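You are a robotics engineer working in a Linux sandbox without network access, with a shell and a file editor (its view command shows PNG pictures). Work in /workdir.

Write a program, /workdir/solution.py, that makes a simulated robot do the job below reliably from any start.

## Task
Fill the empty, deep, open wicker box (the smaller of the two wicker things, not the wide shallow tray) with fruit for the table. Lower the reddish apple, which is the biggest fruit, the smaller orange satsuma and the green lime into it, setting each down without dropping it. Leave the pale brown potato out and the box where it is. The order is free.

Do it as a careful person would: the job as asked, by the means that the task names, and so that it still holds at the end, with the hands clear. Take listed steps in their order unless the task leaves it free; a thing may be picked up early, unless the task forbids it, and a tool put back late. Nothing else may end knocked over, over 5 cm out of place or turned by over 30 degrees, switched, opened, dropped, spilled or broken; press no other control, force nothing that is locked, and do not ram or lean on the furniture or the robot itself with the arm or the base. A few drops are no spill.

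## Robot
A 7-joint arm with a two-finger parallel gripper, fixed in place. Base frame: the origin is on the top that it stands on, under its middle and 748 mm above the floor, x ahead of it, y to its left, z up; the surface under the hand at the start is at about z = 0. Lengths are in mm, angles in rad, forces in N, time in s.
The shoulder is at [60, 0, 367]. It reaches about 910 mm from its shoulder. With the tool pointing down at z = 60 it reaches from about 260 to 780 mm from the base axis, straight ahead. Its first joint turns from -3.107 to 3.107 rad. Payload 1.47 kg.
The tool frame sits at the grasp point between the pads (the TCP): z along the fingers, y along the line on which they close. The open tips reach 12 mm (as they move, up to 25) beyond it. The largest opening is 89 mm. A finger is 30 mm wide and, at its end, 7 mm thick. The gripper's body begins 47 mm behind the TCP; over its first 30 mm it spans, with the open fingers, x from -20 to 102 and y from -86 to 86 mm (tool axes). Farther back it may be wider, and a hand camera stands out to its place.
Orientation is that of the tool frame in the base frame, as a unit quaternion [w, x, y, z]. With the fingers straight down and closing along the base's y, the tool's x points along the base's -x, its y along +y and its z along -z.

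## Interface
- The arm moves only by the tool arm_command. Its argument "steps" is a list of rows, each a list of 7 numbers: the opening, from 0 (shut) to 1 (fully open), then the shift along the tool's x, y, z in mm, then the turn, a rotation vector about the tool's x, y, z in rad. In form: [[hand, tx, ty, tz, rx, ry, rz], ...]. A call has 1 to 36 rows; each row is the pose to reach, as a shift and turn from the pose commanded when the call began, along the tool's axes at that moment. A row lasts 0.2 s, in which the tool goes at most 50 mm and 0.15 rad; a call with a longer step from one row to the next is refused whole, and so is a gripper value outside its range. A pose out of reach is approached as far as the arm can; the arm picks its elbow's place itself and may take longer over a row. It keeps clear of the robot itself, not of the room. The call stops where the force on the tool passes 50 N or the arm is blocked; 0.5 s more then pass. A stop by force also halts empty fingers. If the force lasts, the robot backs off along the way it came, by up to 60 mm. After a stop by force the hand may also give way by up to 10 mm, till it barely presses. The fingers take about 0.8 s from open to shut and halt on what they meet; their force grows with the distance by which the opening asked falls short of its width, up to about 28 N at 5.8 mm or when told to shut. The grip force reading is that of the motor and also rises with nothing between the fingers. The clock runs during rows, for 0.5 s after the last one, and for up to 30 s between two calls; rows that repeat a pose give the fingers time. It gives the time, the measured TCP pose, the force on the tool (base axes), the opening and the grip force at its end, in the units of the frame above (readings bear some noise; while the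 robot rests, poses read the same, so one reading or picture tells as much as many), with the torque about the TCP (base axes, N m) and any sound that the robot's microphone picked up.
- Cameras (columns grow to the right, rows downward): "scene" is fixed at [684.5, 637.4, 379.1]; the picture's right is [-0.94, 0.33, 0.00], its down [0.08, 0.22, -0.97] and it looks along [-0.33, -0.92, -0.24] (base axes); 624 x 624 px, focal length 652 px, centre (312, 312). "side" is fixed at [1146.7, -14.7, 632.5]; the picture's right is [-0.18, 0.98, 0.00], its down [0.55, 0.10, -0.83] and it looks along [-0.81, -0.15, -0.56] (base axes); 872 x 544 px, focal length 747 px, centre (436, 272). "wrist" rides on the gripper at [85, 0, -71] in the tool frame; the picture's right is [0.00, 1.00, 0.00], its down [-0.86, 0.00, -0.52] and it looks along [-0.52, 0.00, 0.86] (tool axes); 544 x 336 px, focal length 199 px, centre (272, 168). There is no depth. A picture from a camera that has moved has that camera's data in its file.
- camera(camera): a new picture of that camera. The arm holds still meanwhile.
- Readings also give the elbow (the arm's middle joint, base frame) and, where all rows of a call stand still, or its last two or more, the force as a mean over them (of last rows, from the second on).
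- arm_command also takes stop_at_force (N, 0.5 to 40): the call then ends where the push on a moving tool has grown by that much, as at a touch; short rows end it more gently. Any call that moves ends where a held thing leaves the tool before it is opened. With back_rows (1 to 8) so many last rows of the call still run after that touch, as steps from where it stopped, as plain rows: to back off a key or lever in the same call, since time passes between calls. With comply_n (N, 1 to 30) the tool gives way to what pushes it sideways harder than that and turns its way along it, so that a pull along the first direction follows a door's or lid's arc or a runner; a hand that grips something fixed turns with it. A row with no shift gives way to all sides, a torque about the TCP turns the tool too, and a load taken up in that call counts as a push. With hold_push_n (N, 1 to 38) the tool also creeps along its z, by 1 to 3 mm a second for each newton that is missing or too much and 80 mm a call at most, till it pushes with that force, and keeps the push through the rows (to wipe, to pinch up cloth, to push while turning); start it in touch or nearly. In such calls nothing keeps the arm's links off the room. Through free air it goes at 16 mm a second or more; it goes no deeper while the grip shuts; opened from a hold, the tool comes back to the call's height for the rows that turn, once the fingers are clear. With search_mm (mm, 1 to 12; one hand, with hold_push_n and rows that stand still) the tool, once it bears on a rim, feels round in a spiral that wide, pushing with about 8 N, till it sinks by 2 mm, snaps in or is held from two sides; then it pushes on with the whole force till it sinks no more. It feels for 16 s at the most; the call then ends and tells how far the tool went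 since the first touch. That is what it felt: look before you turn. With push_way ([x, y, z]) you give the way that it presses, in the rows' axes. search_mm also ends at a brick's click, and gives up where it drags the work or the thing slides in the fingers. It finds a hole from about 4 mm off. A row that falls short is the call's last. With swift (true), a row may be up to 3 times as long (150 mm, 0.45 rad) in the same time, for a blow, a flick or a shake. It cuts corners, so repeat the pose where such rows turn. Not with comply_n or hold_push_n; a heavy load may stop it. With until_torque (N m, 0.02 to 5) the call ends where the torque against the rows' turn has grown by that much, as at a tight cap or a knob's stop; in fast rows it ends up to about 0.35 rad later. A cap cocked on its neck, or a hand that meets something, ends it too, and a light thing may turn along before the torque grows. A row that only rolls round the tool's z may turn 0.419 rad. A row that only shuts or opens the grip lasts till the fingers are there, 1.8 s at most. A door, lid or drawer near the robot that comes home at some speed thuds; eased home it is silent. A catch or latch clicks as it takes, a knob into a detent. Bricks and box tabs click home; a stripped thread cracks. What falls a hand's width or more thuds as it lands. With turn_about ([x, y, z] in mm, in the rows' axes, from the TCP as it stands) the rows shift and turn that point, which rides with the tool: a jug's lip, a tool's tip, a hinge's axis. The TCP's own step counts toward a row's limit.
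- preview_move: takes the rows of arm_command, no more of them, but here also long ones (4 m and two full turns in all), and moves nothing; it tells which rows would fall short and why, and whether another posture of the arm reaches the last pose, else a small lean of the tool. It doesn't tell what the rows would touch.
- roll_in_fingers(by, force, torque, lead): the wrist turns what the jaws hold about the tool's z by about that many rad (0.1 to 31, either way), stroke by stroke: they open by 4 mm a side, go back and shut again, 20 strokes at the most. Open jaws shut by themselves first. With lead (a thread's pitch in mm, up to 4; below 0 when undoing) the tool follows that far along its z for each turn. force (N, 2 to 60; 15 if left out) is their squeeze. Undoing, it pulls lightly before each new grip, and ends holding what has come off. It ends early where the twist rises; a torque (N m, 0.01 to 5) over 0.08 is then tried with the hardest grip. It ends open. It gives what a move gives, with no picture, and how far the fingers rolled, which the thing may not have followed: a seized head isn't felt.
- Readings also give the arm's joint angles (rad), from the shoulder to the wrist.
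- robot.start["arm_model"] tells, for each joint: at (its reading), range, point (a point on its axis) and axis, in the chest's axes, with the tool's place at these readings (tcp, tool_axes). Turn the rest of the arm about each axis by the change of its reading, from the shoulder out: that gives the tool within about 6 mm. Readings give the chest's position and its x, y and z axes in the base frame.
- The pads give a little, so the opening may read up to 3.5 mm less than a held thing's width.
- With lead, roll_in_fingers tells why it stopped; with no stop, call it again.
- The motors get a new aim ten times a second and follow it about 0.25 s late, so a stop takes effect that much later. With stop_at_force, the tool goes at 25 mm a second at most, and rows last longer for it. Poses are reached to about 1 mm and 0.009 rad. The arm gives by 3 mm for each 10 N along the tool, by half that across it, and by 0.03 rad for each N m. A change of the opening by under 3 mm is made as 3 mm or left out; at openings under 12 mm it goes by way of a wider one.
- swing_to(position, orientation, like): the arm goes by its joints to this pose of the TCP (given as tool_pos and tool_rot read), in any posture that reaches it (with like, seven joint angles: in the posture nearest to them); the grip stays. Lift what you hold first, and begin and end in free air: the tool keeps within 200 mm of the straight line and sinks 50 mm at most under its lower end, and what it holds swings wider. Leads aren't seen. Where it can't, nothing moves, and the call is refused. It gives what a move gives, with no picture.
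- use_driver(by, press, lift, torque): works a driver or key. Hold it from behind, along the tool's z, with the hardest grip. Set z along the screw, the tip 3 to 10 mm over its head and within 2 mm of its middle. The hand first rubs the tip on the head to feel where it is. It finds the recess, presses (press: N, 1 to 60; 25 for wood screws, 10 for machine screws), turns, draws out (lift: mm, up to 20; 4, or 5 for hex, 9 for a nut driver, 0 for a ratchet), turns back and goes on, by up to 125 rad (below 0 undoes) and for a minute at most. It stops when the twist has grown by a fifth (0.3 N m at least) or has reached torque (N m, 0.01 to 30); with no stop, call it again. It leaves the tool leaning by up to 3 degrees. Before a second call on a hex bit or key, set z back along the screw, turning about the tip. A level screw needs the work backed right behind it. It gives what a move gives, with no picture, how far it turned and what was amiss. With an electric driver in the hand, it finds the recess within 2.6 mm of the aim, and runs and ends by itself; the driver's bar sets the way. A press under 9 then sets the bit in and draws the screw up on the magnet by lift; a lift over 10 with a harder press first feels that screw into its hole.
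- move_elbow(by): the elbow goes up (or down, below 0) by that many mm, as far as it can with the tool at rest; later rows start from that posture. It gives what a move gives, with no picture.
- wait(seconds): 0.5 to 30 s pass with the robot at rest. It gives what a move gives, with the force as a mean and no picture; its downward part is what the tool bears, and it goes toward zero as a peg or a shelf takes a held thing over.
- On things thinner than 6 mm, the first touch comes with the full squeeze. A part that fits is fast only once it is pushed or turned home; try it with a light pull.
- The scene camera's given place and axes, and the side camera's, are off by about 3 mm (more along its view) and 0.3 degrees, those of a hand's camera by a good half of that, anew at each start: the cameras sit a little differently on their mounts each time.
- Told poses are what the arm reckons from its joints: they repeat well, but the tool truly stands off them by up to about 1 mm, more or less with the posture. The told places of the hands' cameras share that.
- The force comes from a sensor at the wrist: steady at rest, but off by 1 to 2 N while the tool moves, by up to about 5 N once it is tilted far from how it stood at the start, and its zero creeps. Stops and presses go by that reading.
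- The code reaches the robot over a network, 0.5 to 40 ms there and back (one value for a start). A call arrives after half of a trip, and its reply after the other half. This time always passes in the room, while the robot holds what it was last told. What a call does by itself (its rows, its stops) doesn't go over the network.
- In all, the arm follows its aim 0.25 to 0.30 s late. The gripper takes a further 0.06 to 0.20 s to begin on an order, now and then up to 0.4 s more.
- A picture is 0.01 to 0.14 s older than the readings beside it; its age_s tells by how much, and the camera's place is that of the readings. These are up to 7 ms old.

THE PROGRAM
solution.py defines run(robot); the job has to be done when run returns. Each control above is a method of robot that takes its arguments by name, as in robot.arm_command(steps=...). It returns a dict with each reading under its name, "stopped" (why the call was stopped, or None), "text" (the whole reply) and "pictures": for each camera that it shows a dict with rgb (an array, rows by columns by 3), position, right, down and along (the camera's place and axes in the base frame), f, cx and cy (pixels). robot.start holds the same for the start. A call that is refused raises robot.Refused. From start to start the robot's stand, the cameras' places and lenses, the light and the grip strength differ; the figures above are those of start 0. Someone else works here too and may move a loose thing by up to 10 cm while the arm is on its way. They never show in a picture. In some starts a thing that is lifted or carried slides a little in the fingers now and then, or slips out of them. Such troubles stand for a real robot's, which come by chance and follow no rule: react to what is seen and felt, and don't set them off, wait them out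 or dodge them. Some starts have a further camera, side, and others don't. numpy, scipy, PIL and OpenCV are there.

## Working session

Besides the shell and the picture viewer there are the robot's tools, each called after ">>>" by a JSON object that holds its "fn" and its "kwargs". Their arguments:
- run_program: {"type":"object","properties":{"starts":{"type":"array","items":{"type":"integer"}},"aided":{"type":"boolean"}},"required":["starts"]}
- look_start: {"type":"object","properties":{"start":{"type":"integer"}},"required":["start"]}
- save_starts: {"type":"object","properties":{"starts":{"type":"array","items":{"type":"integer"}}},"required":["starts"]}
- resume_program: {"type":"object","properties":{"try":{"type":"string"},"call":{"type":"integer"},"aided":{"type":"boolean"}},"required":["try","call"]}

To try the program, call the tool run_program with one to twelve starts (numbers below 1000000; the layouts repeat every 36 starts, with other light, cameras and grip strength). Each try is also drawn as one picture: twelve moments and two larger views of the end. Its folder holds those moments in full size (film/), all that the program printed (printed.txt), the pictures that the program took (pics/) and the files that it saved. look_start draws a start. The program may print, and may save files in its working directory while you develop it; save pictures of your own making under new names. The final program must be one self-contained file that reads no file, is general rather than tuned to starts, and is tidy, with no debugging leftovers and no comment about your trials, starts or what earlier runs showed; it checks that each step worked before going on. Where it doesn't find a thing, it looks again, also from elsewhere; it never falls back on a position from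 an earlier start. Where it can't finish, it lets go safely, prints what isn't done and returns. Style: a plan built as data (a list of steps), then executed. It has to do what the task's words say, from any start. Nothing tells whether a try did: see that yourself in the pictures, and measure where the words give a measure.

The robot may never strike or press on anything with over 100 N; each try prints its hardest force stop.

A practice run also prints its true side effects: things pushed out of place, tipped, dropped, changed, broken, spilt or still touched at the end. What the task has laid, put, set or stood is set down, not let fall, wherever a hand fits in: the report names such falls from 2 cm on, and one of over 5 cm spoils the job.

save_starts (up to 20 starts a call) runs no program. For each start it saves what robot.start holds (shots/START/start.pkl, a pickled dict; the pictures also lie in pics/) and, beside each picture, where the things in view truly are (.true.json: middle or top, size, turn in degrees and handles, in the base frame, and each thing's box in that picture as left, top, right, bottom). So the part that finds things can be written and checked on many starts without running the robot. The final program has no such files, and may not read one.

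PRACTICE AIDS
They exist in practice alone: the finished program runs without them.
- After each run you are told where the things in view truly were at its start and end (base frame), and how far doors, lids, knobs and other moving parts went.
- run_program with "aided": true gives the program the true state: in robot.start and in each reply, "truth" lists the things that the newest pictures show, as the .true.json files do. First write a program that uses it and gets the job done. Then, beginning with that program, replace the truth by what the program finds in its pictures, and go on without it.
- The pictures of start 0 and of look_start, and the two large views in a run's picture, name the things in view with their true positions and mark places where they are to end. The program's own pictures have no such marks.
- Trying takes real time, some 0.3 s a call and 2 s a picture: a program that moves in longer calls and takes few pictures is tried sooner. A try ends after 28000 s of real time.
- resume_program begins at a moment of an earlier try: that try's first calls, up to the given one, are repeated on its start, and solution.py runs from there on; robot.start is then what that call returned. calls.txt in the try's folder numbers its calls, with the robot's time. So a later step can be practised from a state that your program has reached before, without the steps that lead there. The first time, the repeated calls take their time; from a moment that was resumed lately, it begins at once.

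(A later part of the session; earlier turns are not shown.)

View /workdir/dev/m_wrist.png

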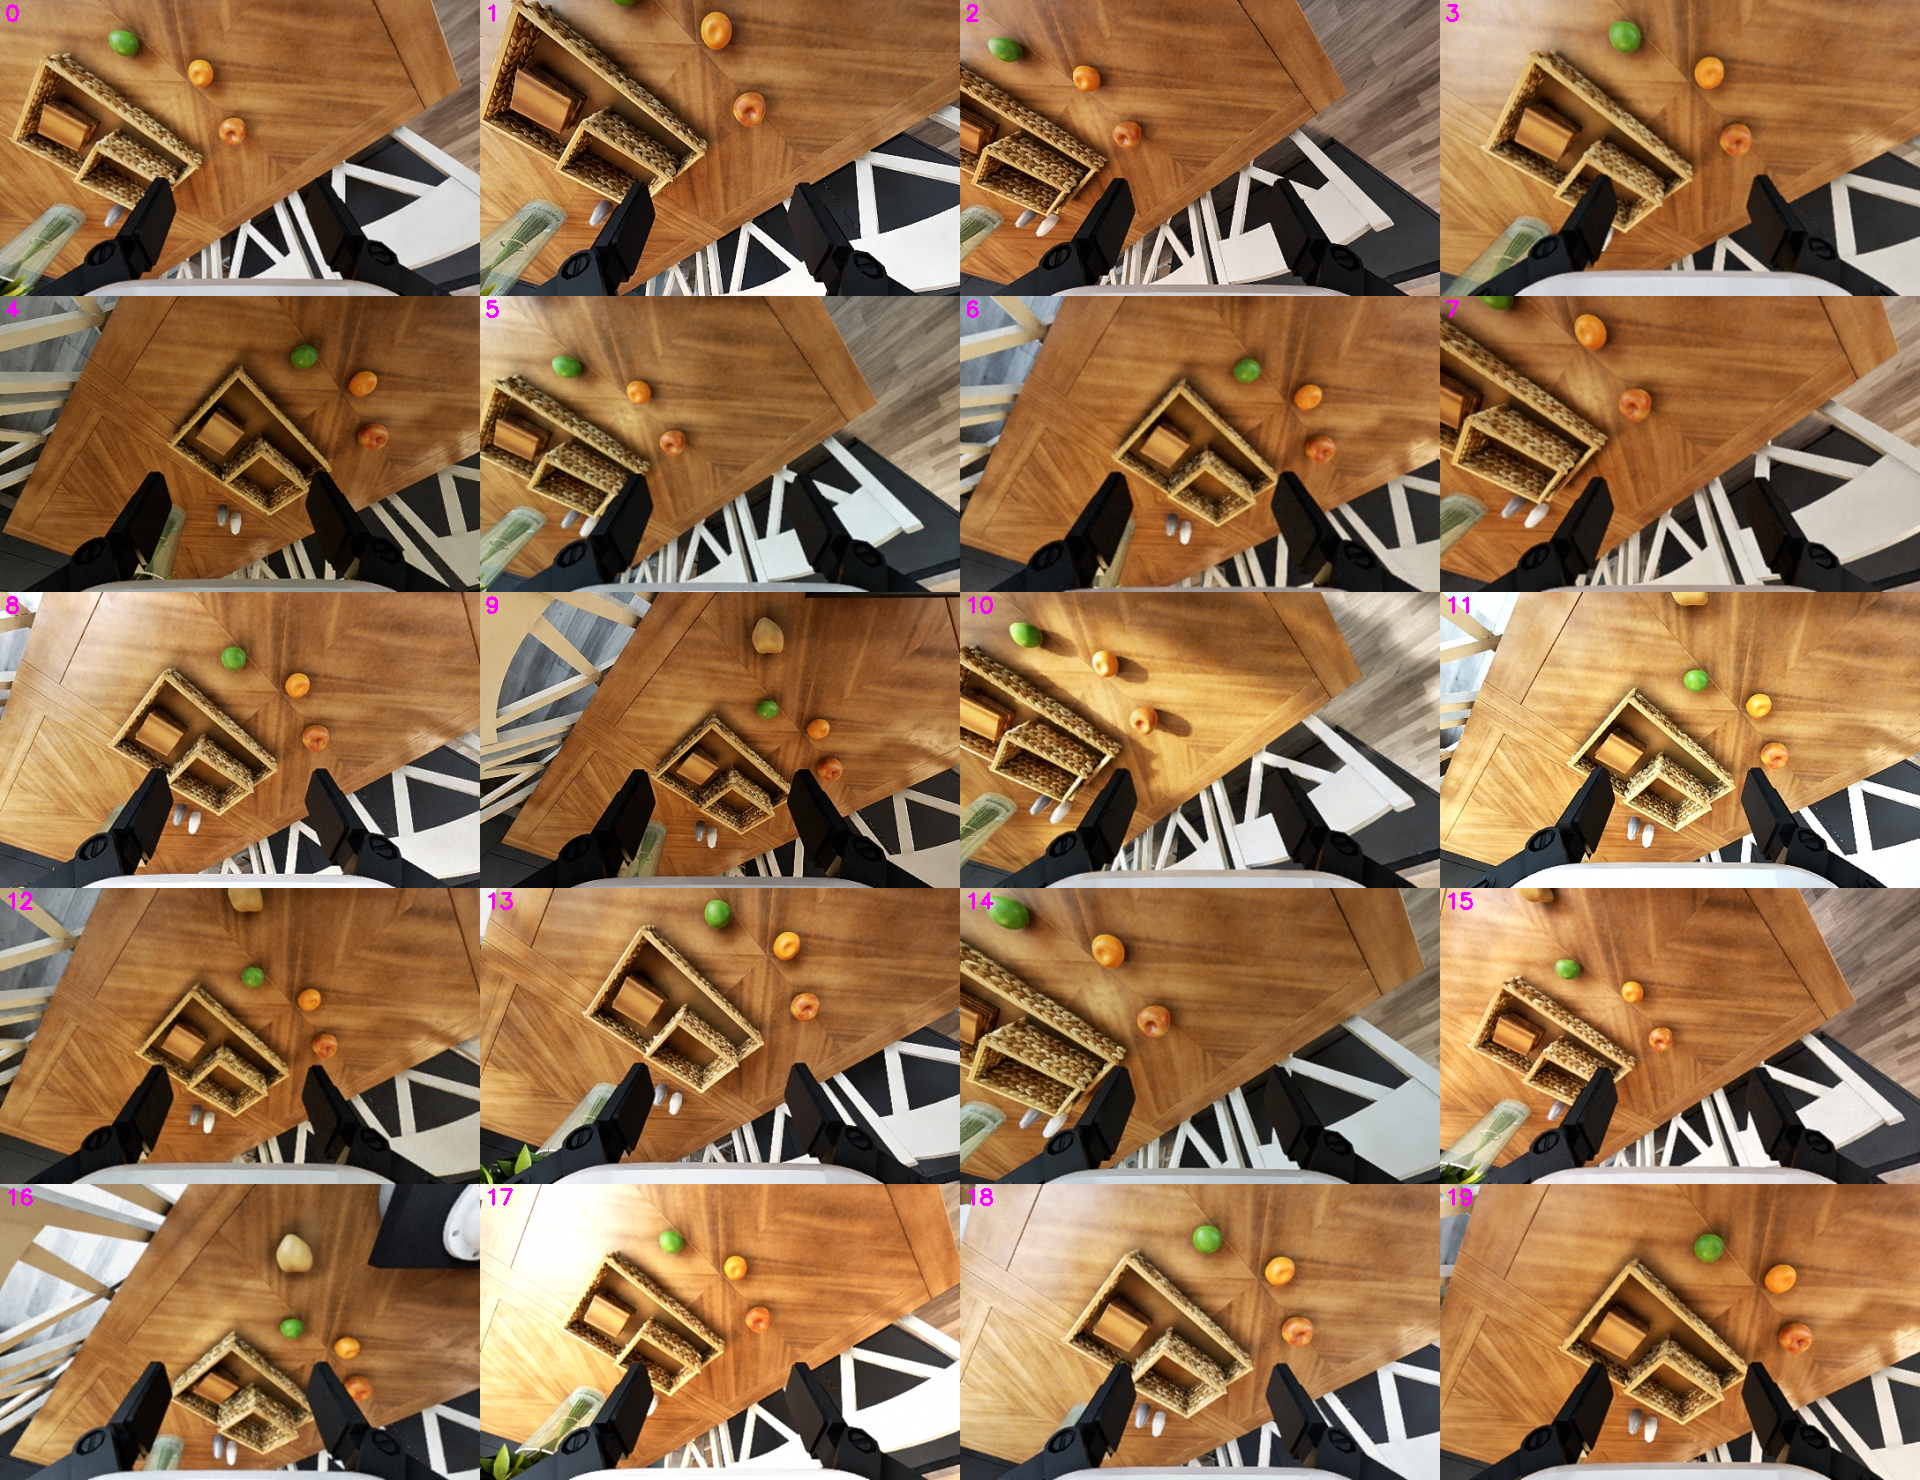

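View /workdir/dev/m_scene.png

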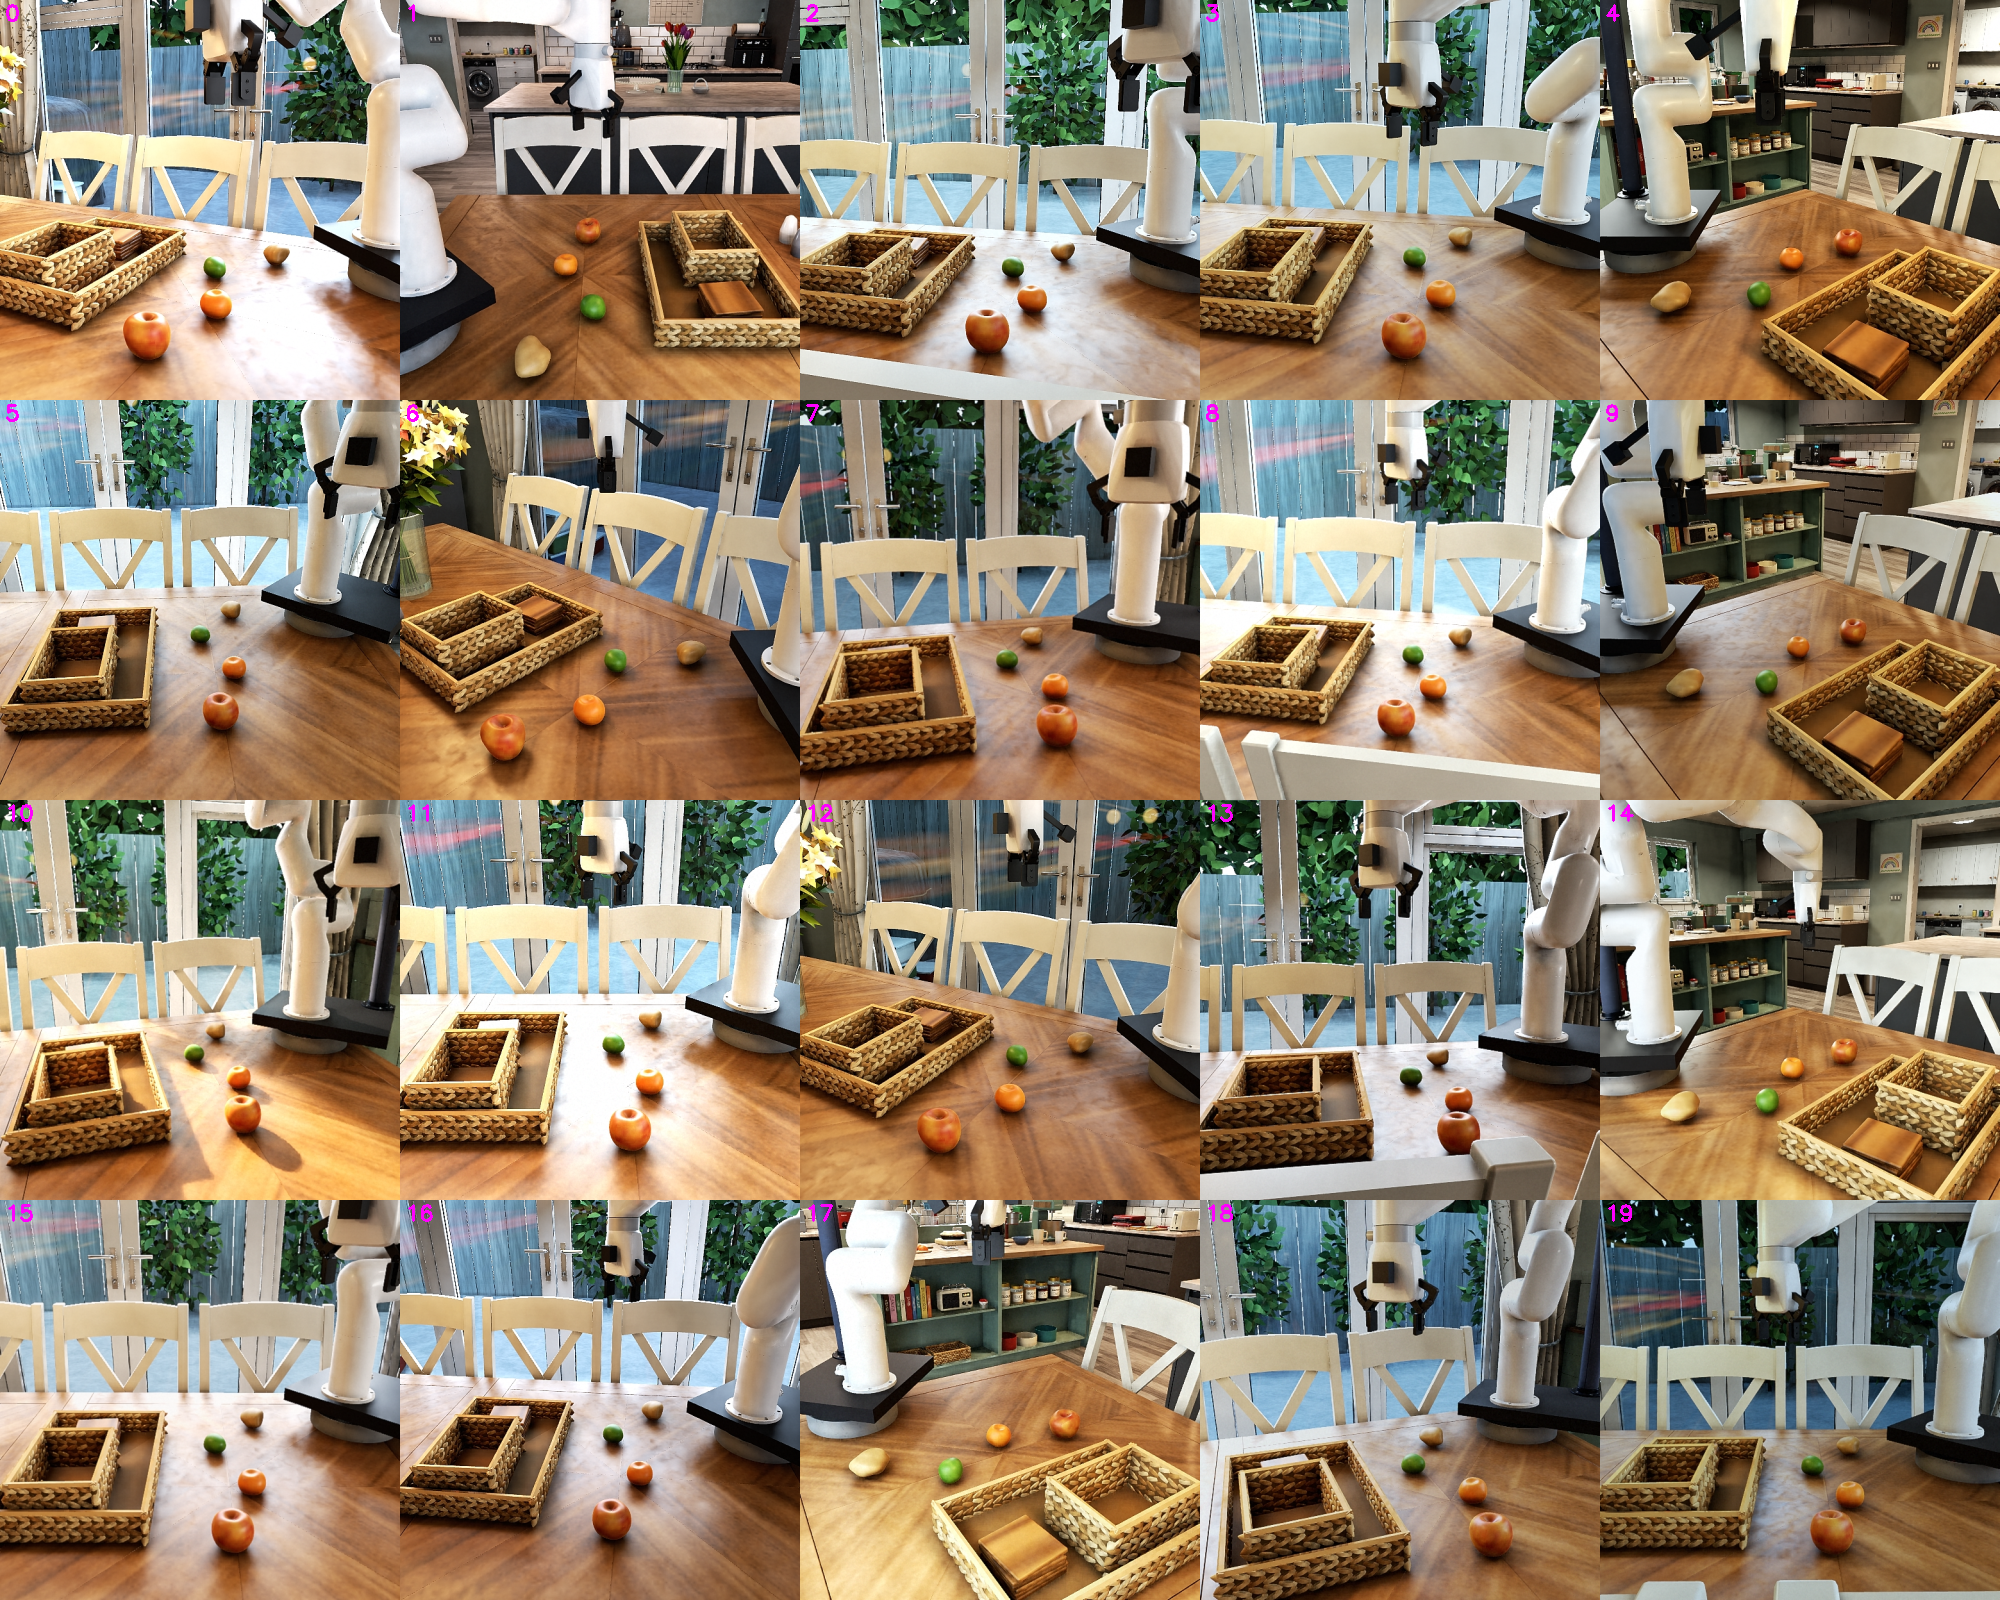

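```bash
cd /workdir; cat > dev/lib.py <<'E'
import numpy as np, pickle
from scipy.spatial.transform import Rotation as Rot
def pose(r):
    w,x,y,z=r['tool_rot']; return np.array(r['tool_pos'],float),Rot.from_quat([x,y,z,w]).as_matrix()
def orient(yaw,pitch=0,roll=0):
    # yaw: heading of the tool's x (camera side); pitch>0 raises the camera
    R=Rot.from_euler('z',yaw).as_matrix()@np.diag([1.,-1,-1])
    return R@Rot.from_euler('y',pitch).as_matrix()@Rot.from_euler('x',roll).as_matrix()
class Arm:
    def __init__(s,robot): s.robot=robot; s.r=robot.start; s.hand=1.0
    def rows(s,p,R,hand=None,step=40,turn=0.13):
        p0,R0=pose(s.r); d=R0.T@(np.array(p,float)-p0); rv=Rot.from_matrix(R0.T@R).as_rotvec()
        n=int(max(1,np.ceil(np.linalg.norm(d)/step),np.ceil(np.linalg.norm(rv)/turn)))
        return [[s.hand]+list(d*k/n)+list(rv*k/n) for k in range(1,n+1)]
    def go(s,p,R,hand=None,step=40,turn=0.13,**kw):
        if hand is not None: s.hand=hand
        while True:
            rows=s.rows(p,R,None,step,turn)
            s.r=s.robot.arm_command(steps=[[float(v) for v in r] for r in rows[:36]],**kw)
            if len(rows)<=36 or s.r['stopped']: break
        p1,R1=pose(s.r)
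        print('go',np.round(p),'err',np.round(p1-p,1),round(Rot.from_matrix(R1.T@R).magnitude(),3),s.r['stopped'],s.r['ft_force'],s.r['opening'],s.r['joint angles'],list(s.r.get('pictures',{})))
        return s.r
    def grip(s,h,n=3):
        s.hand=h; s.r=s.robot.arm_command(steps=[[h,0,0,0,0,0,0]]*n); return s.r
E
cat dev/lib.py > solution.py; cat >> solution.py <<'E'
def run(robot):
    a=Arm(robot); out={}
    def snap(name,cam):
        r=robot.camera(camera=cam); out[name]=dict(pic=r['pictures'][cam],pose=pose(r),opening=r['opening']); return r
    sc=robot.start['pictures']['scene']
    view=np.arctan2(sc['along'][1],sc['along'][0])
    p=sc['position']+400*np.array([np.cos(view),np.sin(view),0]); p[2]=270
    a.go(p,orient(view)); print(a.r['text']); print(a.r.keys())
    for h in (1,0.82,0.6,0.0):
        a.grip(h); r=snap(f'front{h}','scene')
    print(r['text'])
    a.grip(1)
    a.go(p,orient(view-np.pi/2)); snap('side','scene')
    B=np.array([693,-226,103.]); yaw=np.radians(137)
    a.go([450,0,350],orient(np.pi,np.radians(-31))); snap('survey0','wrist')
    a.go([560,-150,350],orient(np.pi,np.radians(-31))); snap('survey1','wrist')
    R=orient(yaw,np.radians(-31))
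    a.go(B+[0,0,230]-R@[85,0,-71],R); snap('box0','wrist')
    a.go(B+[0,0,150]-R@[85,0,-71],R); snap('box1','wrist')
    a.go(B+[-30,20,120],orient(yaw)); snap('box2','wrist'); snap('box2s','side')
    pickle.dump(out,open('out.pkl','wb'))
E
```

```text
(no output)
```

>>> {"fn": "run_program", "kwargs": {"starts": [0], "aided": true}}

```text
start 0: the program crashed; ended at 4 s after 3 calls; force stops 0; side effects: none; picture: runs/002_start0/film.png
truly, at the start (base frame, mm): apple middle [566.0, 71.0, 31.0], turned -135.0 degrees; napkin basket middle [693.0, -226.0, 56.0], turned -133.0 degrees; satsuma middle [426.0, 0.0, 22.0], turned -135.0 degrees; lime middle [367.0, -156.0, 22.0], turned -135.0 degrees
truly, at the end (base frame, mm): apple middle [566.0, 71.0, 31.0], turned -135.0 degrees; napkin basket middle [693.0, -226.0, 56.0], turned -133.0 degrees; satsuma middle [426.0, 0.0, 22.0], turned -135.0 degrees; lime middle [367.0, -156.0, 22.0], turned -135.0 degrees
go [551. 260. 270.] err [ -7.  -11.3   6.6] 0.084 None [-0.5, 0.5, -0.6] 88.8 [2.623, -1.485, -1.243, 1.71, -1.436, 1.881, -3.061] []
time_s: 2.6
tool_pos: [543.7, 249.1, 276.6]
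tool_rot: [0.0, -0.542, 0.84, -0.001]
ft_force: [-0.5, 0.5, -0.6]
ft_torque: [-0.04, -0.06, 0.0]
opening: 88.8
grip_force: 0.0
joint angles: [2.623, -1.485, -1.243, 1.71, -1.436, 1.881, -3.061]
elbow: [337.0, -101.3, 409.0]
out of reach, approached as far as the arm can: row 10 (row 10: joint 7 at its end (1 is at the shoulder); short by 16.0 mm and 0.087 rad)
joints allow a turn about the tool's z of: [6.283, 0.0]
chest position: [0.1, 0.1, 367.0]
chest axes: [[1.0, -0.0001, 0.0], [0.0001, 1.0, 0.0], [0.0, 0.0, 1.0]]
dict_keys(['stopped', 'text', 'time_s', 'tool_pos', 'tool_rot', 'ft_force', 'ft_torque', 'opening', 'grip_force', 'joint angles', 'elbow', 'out of reach, approached as far as the arm can', "joints allow a turn about the tool's z of", 'chest position', 'chest axes', 'truth', 'pictures'])
Traceback (most recent call last):
  File "solution.py", line 35, in run
    a.grip(h); r=snap(f'front{h}','scene')
                 ~~~~^^^^^^^^^^^^^^^^^^^^^
  File "solution.py", line 29, in snap
    r=robot.camera(camera=cam); out[name]=dict(pic=r['pictures'][cam],pose=pose(r),opening=r['opening']); return r
                                                                           ~~~~^^^
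  File "solution.py", line 4, in pose
    w,x,y,z=r['tool_rot']; return np.array(r['tool_pos'],float),Rot.from_quat([x,y,z,w]).as_matrix()
            ~^^^^^^^^^^^^
KeyError: 'tool_rot'
```

```bash
cd /workdir; cat >> dev/lib.py <<'E'
from scipy.optimize import least_squares
class Kin:
    def __init__(s,start):
        m=start['arm_model']; s.at=np.array(m['at']); s.rng=np.array(m['range'])
        C=np.array(start['chest axes']).T; c=np.array(start['chest position'])
        s.pt=np.array(m['point'])@C.T+c; s.ax=np.array(m['axis'])@C.T
        s.ax/=np.linalg.norm(s.ax,axis=1)[:,None]
        s.tcp=C@m['tcp']+c; s.R=C@np.array(m['tool_axes']).T
    def fk(s,q):
        p,R=s.tcp,s.R
        Ts=Rot.from_rotvec(s.ax*(np.array(q)-s.at)[:,None]).as_matrix()
        for i in range(6,-1,-1):
            p=Ts[i]@(p-s.pt[i])+s.pt[i]; R=Ts[i]@R
        return p,R
    def ik(s,p,R,seed):
        seed=np.clip(seed,s.rng[:,0]+.06,s.rng[:,1]-.06)
        def f(q):
            a,B=s.fk(q); return np.r_[a-p,200*Rot.from_matrix(B@R.T).as_rotvec(),1.0*(q-seed)]
        r=least_squares(f,seed,bounds=(s.rng[:,0]+.05,s.rng[:,1]-.05))
        return r.x,np.linalg.norm(r.fun[:6])
def quat(R):
    x,y,z,w=Rot.from_matrix(R).as_quat(); return [float(v) for v in (w,x,y,z)]
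E
cat > dev/t1.py <<'E'
import sys; sys.path.insert(0,'dev')
from lib import *
np.set_printoptions(precision=2,suppress=True)
for i in range(20):
    s=pickle.load(open(f'shots/{i}/start.pkl','rb')); print(i,s['joint angles'],s['elbow'])
s=pickle.load(open('shots/0/start.pkl','rb')); k=Kin(s)
print(k.fk([0,0,0,1.2,0,1.2,0]))
for B in ([693,-226,50],[622,-297,50]):
  for yaw in (137,-43):
    for pitch in (0,10,15,20,25,30):
        az=np.arctan2(B[1],B[0]); j7=(az-np.radians(yaw)+np.pi)%(2*np.pi)-np.pi
        best=min((k.ik(np.array(B),orient(np.radians(yaw),np.radians(pitch)),np.array([az,.6,0,1.8,0,1.2,j])) for j in (-2.8,0,2.8)),key=lambda t:t[1])
        print(B,yaw,pitch,best[0],round(best[1],1))
E
python3 dev/t1.py
```

```text
0 [1.571, -0.67, -1.045, 2.122, -0.572, 1.428, -2.412] [105.2, -161.0, 613.1]
1 [-1.693, -0.92, 1.166, 2.189, 0.826, 1.475, 2.3] [135.0, 213.1, 561.0]
2 [0.862, -0.232, -0.243, 2.107, -0.056, 1.262, -2.498] [58.1, -21.9, 664.0]
3 [-1.662, -0.906, 1.197, 2.222, 0.834, 1.424, 2.325] [128.2, 214.0, 563.1]
4 [-0.935, -0.038, 0.01, 1.89, -0.002, 1.292, 2.217] [84.9, -32.9, 662.0]
5 [1.025, -0.522, -0.396, 2.271, -0.197, 1.361, -2.424] [23.0, -98.9, 645.0]
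6 [-0.785, -0.213, 0.099, 2.128, 0.023, 1.225, 2.445] [56.2, 10.9, 663.9]
7 [1.649, -0.707, -1.117, 2.168, -0.637, 1.377, -2.353] [120.9, -168.1, 605.1]
8 [-0.63, -0.422, 0.089, 2.278, 0.038, 1.285, 2.581] [4.0, 46.1, 655.9]
9 [-1.016, -0.424, 0.084, 2.243, 0.035, 1.323, 2.194] [24.8, 64.0, 656.1]
10 [1.084, -0.504, -0.511, 2.248, -0.244, 1.347, -2.457] [34.7, -101.9, 645.9]
11 [-0.899, -0.424, 0.169, 2.358, 0.073, 1.203, 2.37] [21.1, 63.1, 655.0]
12 [-0.689, -0.45, 0.096, 2.246, 0.042, 1.344, 2.527] [1.1, 55.1, 653.9]
13 [-0.949, -0.244, 0.342, 2.091, 0.084, 1.281, 2.501] [61.0, 28.8, 663.0]
14 [1.653, -0.557, -1.152, 2.26, -0.548, 1.187, -2.353] [119.1, -132.1, 626.9]
15 [1.199, -0.627, -0.597, 2.236, -0.339, 1.45, -2.405] [38.0, -138.0, 630.0]
16 [-1.375, -0.335, 0.077, 2.374, 0.028, 1.103, 1.826] [54.8, 47.1, 661.1]
17 [-1.473, -0.88, 0.803, 2.194, 0.59, 1.632, 2.297] [78.0, 205.0, 582.0]
18 [-1.045, -0.253, 0.576, 2.241, 0.152, 1.119, 2.59] [69.1, 40.9, 662.2]
19 [-0.848, -0.209, 0.063, 2.279, 0.014, 1.072, 2.347] [56.0, 9.9, 665.1]
(array([626.55,   0.18, 725.74]), array([[ 0.74,  0.  ,  0.68],
       [ 0.  , -1.  ,  0.  ],
       [ 0.68,  0.  , -0.74]]))
[693, -226, 50] 137 0 [-0.33  1.09 -0.02  1.18  0.02  0.87 -2.74] 0.0
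[693, -226, 50] 137 10 [-0.37  1.31  0.02  0.74  0.05  1.26 -2.77] 0.0
[693, -226, 50] 137 15 [-0.39  1.49  0.09  0.4   0.01  1.47 -2.77] 7.0
[693, -226, 50] 137 20 [-0.41  1.49  0.12  0.4   0.    1.5  -2.77] 19.8
[693, -226, 50] 137 25 [-0.43  1.49  0.15  0.4   0.    1.54 -2.78] 32.6
[693, -226, 50] 137 30 [-0.44  1.49  0.18  0.4   0.01  1.57 -2.78] 45.5
[693, -226, 50] -43 0 [-0.29  1.09 -0.08  1.18  0.09  0.88  0.36] 0.0
[693, -226, 50] -43 10 [-0.22  0.99 -0.14  1.43  0.08  0.57  0.4 ] 0.0
[693, -226, 50] -43 15 [-0.16  0.96 -0.19  1.53  0.08  0.43  0.43] 0.0
[693, -226, 50] -43 20 [-0.1   0.96 -0.25  1.61  0.1   0.29  0.44] 0.0
[693, -226, 50] -43 25 [-0.02  0.96 -0.32  1.68  0.15  0.16  0.44] 0.0
[693, -226, 50] -43 30 [-0.37  0.93 -0.01  1.63 -1.09  0.2   1.42] 0.0
[622, -297, 50] 137 0 [-0.49  0.95  0.01  1.44 -0.01  0.75 -2.87] 0.0
[622, -297, 50] 137 10 [-0.52  1.09  0.03  1.14  0.02  1.08 -2.91] 0.0
[622, -297, 50] 137 15 [-0.53  1.2   0.03  0.93  0.03  1.27 -2.91] 0.0
[622, -297, 50] 137 20 [-0.53  1.44  0.05  0.49  0.03  1.55 -2.91] 0.2
[622, -297, 50] 137 25 [-0.54  1.49  0.09  0.4   0.01  1.63 -2.91] 13.2
[622, -297, 50] 137 30 [-0.55  1.49  0.11  0.4   0.    1.66 -2.91] 26.6
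[622, -297, 50] -43 0 [-0.44  0.95 -0.06  1.44  0.07  0.75  0.22] 0.0
[622, -297, 50] -43 10 [-0.38  0.88 -0.11  1.65  0.07  0.45  0.25] 0.0
[622, -297, 50] -43 15 [-0.34  0.86 -0.14  1.74  0.08  0.3   0.26] 0.0
[622, -297, 50] -43 20 [-0.29  0.85 -0.18  1.81  0.1   0.16  0.26] 0.0
[622, -297, 50] -43 25 [-0.24  0.86 -0.22  1.87  0.16  0.02  0.25] 0.0
[622, -297, 50] -43 30 [-0.5   0.86 -0.09  1.76 -1.31  0.04  1.51] 0.0
```

```bash
cd /workdir; cat dev/lib.py > solution.py; cat >> solution.py <<'E'
def run(robot):
    a=Arm(robot); out={}; k=Kin(robot.start)
    def snap(name,cam):
        r=robot.camera(camera=cam); out[name]=dict(pic=r['pictures'][cam],pose=pose(a.r),opening=a.r['opening']); pickle.dump(out,open('out.pkl','wb')); return r
    def swing(p,R):
        az=np.arctan2(p[1],p[0]); j7=(az-np.arctan2(R[1,0],R[0,0])+np.pi)%(2*np.pi)-np.pi
        q,e=k.ik(np.array(p,float),R,np.array([az,.2,0,1.8,0,1.0,j7])); print('ik',np.round(q,2),e)
        a.r=robot.swing_to(position=[float(v) for v in p],orientation=quat(R),like=[float(v) for v in q]); print(a.r['text'])
    sc=robot.start['pictures']['scene']
    view=np.arctan2(sc['along'][1],sc['along'][0])
    p=sc['position']+380*np.array([np.cos(view),np.sin(view),0]); p[2]=300
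    swing([450,90,380],orient(0))
    a.go(p,orient(view+np.pi))
    for h in (1,0.82,0.6,0.0):
        a.grip(h); r=snap(f'front{h}','scene')
    print(r['text'],r.keys())
    a.grip(1)
    a.go(p,orient(view+np.pi/2)); snap('side','scene')
    B=np.array([693,-226,103.]); yaw=np.radians(-43)
    a.go([350,0,350],orient(0,np.radians(-31))); snap('survey0','wrist')
    a.go([450,-150,350],orient(-.3,np.radians(-31))); snap('survey1','wrist')
    a.go([550,-200,300],orient(yaw)); snap('survey2','wrist')
    R=orient(yaw,np.radians(-10))
    a.go(B+[0,0,230]-R@[85,0,-71],R); snap('box0','wrist')
    R=orient(yaw)
    a.go(B+[0,0,160]-R@[85,0,-71],R); snap('box1','wrist')
    a.go(B+[0,0,80],orient(yaw,np.radians(15))); snap('box2','wrist'); snap('box2s','side')
    a.grip(0)
    a.go(B+[0,0,-20],orient(yaw,np.radians(15)),stop_at_force=3);snap('box3s','side')
    a.go(B+[0,0,-80],orient(yaw,np.radians(15)),stop_at_force=3,step=3);snap('box4s','side');snap('box4','scene');snap('box4w','wrist'); print(a.r['text'])
    a.go(B+[0,0,80],orient(yaw,np.radians(15)))
E
```

```text
(no output)
```

>>> {"fn": "run_program", "kwargs": {"starts": [0], "aided": true}}

```text
start 0: the program ran to its end; ended at 38 s after 34 calls; force stops 0; side effects: none; picture: runs/003_start0/film.png
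truly, at the start (base frame, mm): apple middle [566.0, 71.0, 31.0], turned -135.0 degrees; napkin basket middle [693.0, -226.0, 56.0], turned -133.0 degrees; satsuma middle [426.0, 0.0, 22.0], turned -135.0 degrees; lime middle [367.0, -156.0, 22.0], turned -135.0 degrees
truly, at the end (base frame, mm): apple middle [566.0, 71.0, 31.0], turned -135.0 degrees; napkin basket middle [694.0, -226.0, 56.0], turned -133.0 degrees; satsuma middle [426.0, 0.0, 22.0], turned -135.0 degrees; lime middle [367.0, -156.0, 22.0], turned -135.0 degrees; woven tray middle [622.0, -262.0, 31.0], turned -135.0 degrees; coaster middle [552.0, -354.0, 52.0], turned -128.0 degrees; coaster middle [551.0, -355.0, 44.0], turned -133.0 degrees; coaster middle [551.0, -354.0, 36.0], turned -134.0 degrees; coaster middle [554.0, -351.0, 28.0], turned -132.0 degrees; coaster middle [553.0, -352.0, 20.0], turned -133.0 degrees; coaster middle [553.0, -352.0, 12.0], turned -130.0 degrees
.0, 1.0, -0.002, 0.0]
ft_force: [-0.4, 0.3, 0.0]
ft_torque: [-0.04, -0.07, 0.01]
opening: 88.8
grip_force: 0.0
joint angles: [0.208, -0.258, 0.017, 2.159, 0.005, 1.243, 0.225]
elbow: [36.0, -4.3, 664.0]
chest position: [0.1, 0.1, 367.0]
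chest axes: [[1.0, 0.0, 0.0], [0.0, 1.0, 0.0], [0.0, 0.0, 1.0]]
go [557. 279. 300.] err [-0.7  0.8  0.9] 0.008 None [-0.1, 0.3, 0.1] 88.8 [0.365, 0.363, 0.176, 1.649, -0.07, 1.138, -0.679] []
taken dict_keys(['stopped', 'text', 'taken', 'truth', 'pictures'])
go [557. 279. 300.] err [0.  0.8 0. ] 0.004 None [-0.6, 0.5, -0.3] 88.8 [0.531, 0.361, -0.023, 1.649, 0.012, 1.134, 0.846] []
go [350   0 350] err [-1.5 -0.5 -1.2] 0.01 None [0.0, -0.1, -0.1] 88.8 [0.223, -0.169, -0.213, 2.145, -0.019, 1.696, 0.031] []
go [ 450 -150  350] err [ 1.6  0.2 -1.1] 0.008 None [-0.4, 0.3, -0.2] 88.8 [-0.009, 0.298, -0.4, 1.613, 0.052, 1.791, -0.134] []
go [ 550 -200  300] err [-0.8  0.1  0.8] 0.011 None [-0.1, -0.2, 0.0] 88.8 [0.023, 0.244, -0.45, 1.838, 0.115, 1.093, 0.29] []
go [ 623. -161.  278.] err [ 0.   0.8 -0.3] 0.008 None [0.5, -0.1, -0.2] 88.8 [-0.01, 0.593, -0.412, 1.386, 0.295, 1.372, 0.29] []
go [ 631. -168.  192.] err [-0.3  0.3  0.8] 0.002 None [0.3, 0.0, 0.1] 88.8 [0.054, 0.6, -0.414, 1.662, 0.283, 0.939, 0.286] []
go [ 693. -226.  183.] err [ 0.4 -0.2 -0.9] 0.004 None [-0.6, 0.7, -0.1] 88.8 [0.03, 0.742, -0.435, 1.559, 0.272, 0.672, 0.286] []
go [ 693. -226.   83.] err [-0.3  0.4 -0.5] 0.006 None [-0.3, 0.4, 0.2] 0.0 [-0.026, 0.92, -0.354, 1.548, 0.326, 0.496, 0.264] []
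go [ 693. -226.   23.] err [ 0.1 -0.3 19.6] 0.004 stopped in row 16: the force on the tool changed by as much as was asked; the commanded pose now lies on the row's line, as far along as the tool got [0.2, 0.0, 0.2] 0.0 [-0.04, 1.012, -0.333, 1.51, 0.335, 0.442, 0.269] []
time_s: 37.1
tool_pos: [693.1, -226.3, 42.6]
tool_rot: [0.049, 0.923, -0.362, 0.121]
ft_force: [0.2, 0.0, 0.2]
ft_torque: [0.01, -0.03, -0.01]
opening: 0.0
grip_force: 22.0
joint angles: [-0.04, 1.012, -0.333, 1.51, 0.335, 0.442, 0.269]
elbow: [334.0, -27.9, 480.0]
joints allow a turn about the tool's z of: [3.142, -4.014]
chest position: [0.1, 0.1, 367.0]
chest axes: [[1.0, 0.0, 0.0], [0.0, 1.0, 0.0], [0.0, 0.0, 1.0]]
stopped in row 16: the force on the tool changed by as much as was asked; the commanded pose now lies on the row's line, as far along as the tool got
go [ 693. -226.  183.] err [-1.3  0.4 -0.9] 0.004 None [-0.3, 0.2, -0.5] 0.0 [0.026, 0.73, -0.426, 1.576, 0.257, 0.66, 0.302] []
```

```bash
cd /workdir; ls runs/003_start0 runs/003_start0/*/; cat runs/003_start0/calls.txt | cut -c1-200; head -20 runs/003_start0/printed.txt; python3 - <<'E'
import pickle,cv2,numpy as np,glob
o=pickle.load(open(glob.glob('runs/003_start0/**/out.pkl',recursive=True)[0],'rb'))
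g=lambda n:o[n]['pic']['rgb'][:,:,::-1]
cv2.imwrite('dev/a.png',np.vstack([np.hstack([g('front1'),g('front0.82'),g('front0.6')]),np.hstack([g('front0.0'),g('side'),g('box4')])]))
cv2.imwrite('dev/b.png',cv2.resize(np.vstack([np.hstack([g('survey0'),g('survey1'),g('survey2')]),np.hstack([g('box0'),g('box1'),g('box2')])]),None,fx=1.2,fy=1.2))
E
```

```text
runs/003_start0:
calls.txt
film
film.png
out.pkl
pics
printed.txt
solution.py

runs/003_start0/film/:
00_0s.png
01_6s.png
02_7s.png
03_9s.png
04_10s.png
05_12s.png
06_17s.png
07_23s.png
08_29s.png
09_37s.png
10_37s.png
11_38s.png

runs/003_start0/pics/:
000_scene.json
000_scene.png
000_side.json
000_side.png
000_wrist.json
000_wrist.png
005_scene.json
005_scene.png
007_scene.json
007_scene.png
009_scene.json
009_scene.png
011_scene.json
011_scene.png
015_scene.json
015_scene.png
017_wrist.json
017_wrist.png
019_wrist.json
019_wrist.png
022_wrist.json
022_wrist.png
024_wrist.json
024_wrist.png
026_wrist.json
026_wrist.png
028_wrist.json
028_wrist.png
029_side.json
029_side.png
033_side.json
033_side.png
036_side.json
036_side.png
037_scene.json
037_scene.png
038_wrist.json
038_wrist.png
1 3.7 s swing_to
2 6.2 s arm_command
3 7.4 s arm_command
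4 7.4 s camera
5 8.9 s arm_command
6 9.0 s camera
7 10.3 s arm_command
8 10.3 s camera
9 12.1 s arm_command
10 12.1 s camera
11 14.2 s arm_command
12 17.4 s arm_command
13 17.4 s camera
14 19.9 s arm_command
15 19.9 s camera
16 21.4 s arm_command
17 21.4 s camera
18 23.2 s arm_command
19 23.2 s camera
20 24.4 s arm_command
21 24.5 s camera
22 25.6 s arm_command
23 25.6 s camera
24 26.9 s arm_command
25 26.9 s camera
26 26.9 s camera
27 28.9 s arm_command
28 33.4 s arm_command
29 33.4 s camera
30 37.1 s arm_command
31 37.1 s camera
32 37.1 s camera
33 37.1 s camera
34 38.5 s arm_command
ik [ 0.21 -0.26  0.02  2.16  0.    1.24  0.22] 0.0035481423110744273
time_s: 3.7
tool_pos: [450.5, 90.1, 379.5]
tool_rot: [0.0, 1.0, -0.002, 0.0]
ft_force: [-0.4, 0.3, 0.0]
ft_torque: [-0.04, -0.07, 0.01]
opening: 88.8
grip_force: 0.0
joint angles: [0.208, -0.258, 0.017, 2.159, 0.005, 1.243, 0.225]
elbow: [36.0, -4.3, 664.0]
chest position: [0.1, 0.1, 367.0]
chest axes: [[1.0, 0.0, 0.0], [0.0, 1.0, 0.0], [0.0, 0.0, 1.0]]
go [557. 279. 300.] err [-0.7  0.8  0.9] 0.008 None [-0.1, 0.3, 0.1] 88.8 [0.365, 0.363, 0.176, 1.649, -0.07, 1.138, -0.679] []
taken dict_keys(['stopped', 'text', 'taken', 'truth', 'pictures'])
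go [557. 279. 300.] err [0.  0.8 0. ] 0.004 None [-0.6, 0.5, -0.3] 88.8 [0.531, 0.361, -0.023, 1.649, 0.012, 1.134, 0.846] []
go [350   0 350] err [-1.5 -0.5 -1.2] 0.01 None [0.0, -0.1, -0.1] 88.8 [0.223, -0.169, -0.213, 2.145, -0.019, 1.696, 0.031] []
go [ 450 -150  350] err [ 1.6  0.2 -1.1] 0.008 None [-0.4, 0.3, -0.2] 88.8 [-0.009, 0.298, -0.4, 1.613, 0.052, 1.791, -0.134] []
go [ 550 -200  300] err [-0.8  0.1  0.8] 0.011 None [-0.1, -0.2, 0.0] 88.8 [0.023, 0.244, -0.45, 1.838, 0.115, 1.093, 0.29] []
go [ 623. -161.  278.] err [ 0.   0.8 -0.3] 0.008 None [0.5, -0.1, -0.2] 88.8 [-0.01, 0.593, -0.412, 1.386, 0.295, 1.372, 0.29] []
go [ 631. -168.  192.] err [-0.3  0.3  0.8] 0.002 None [0.3, 0.0, 0.1] 88.8 [0.054, 0.6, -0.414, 1.662, 0.283, 0.939, 0.286] []
```

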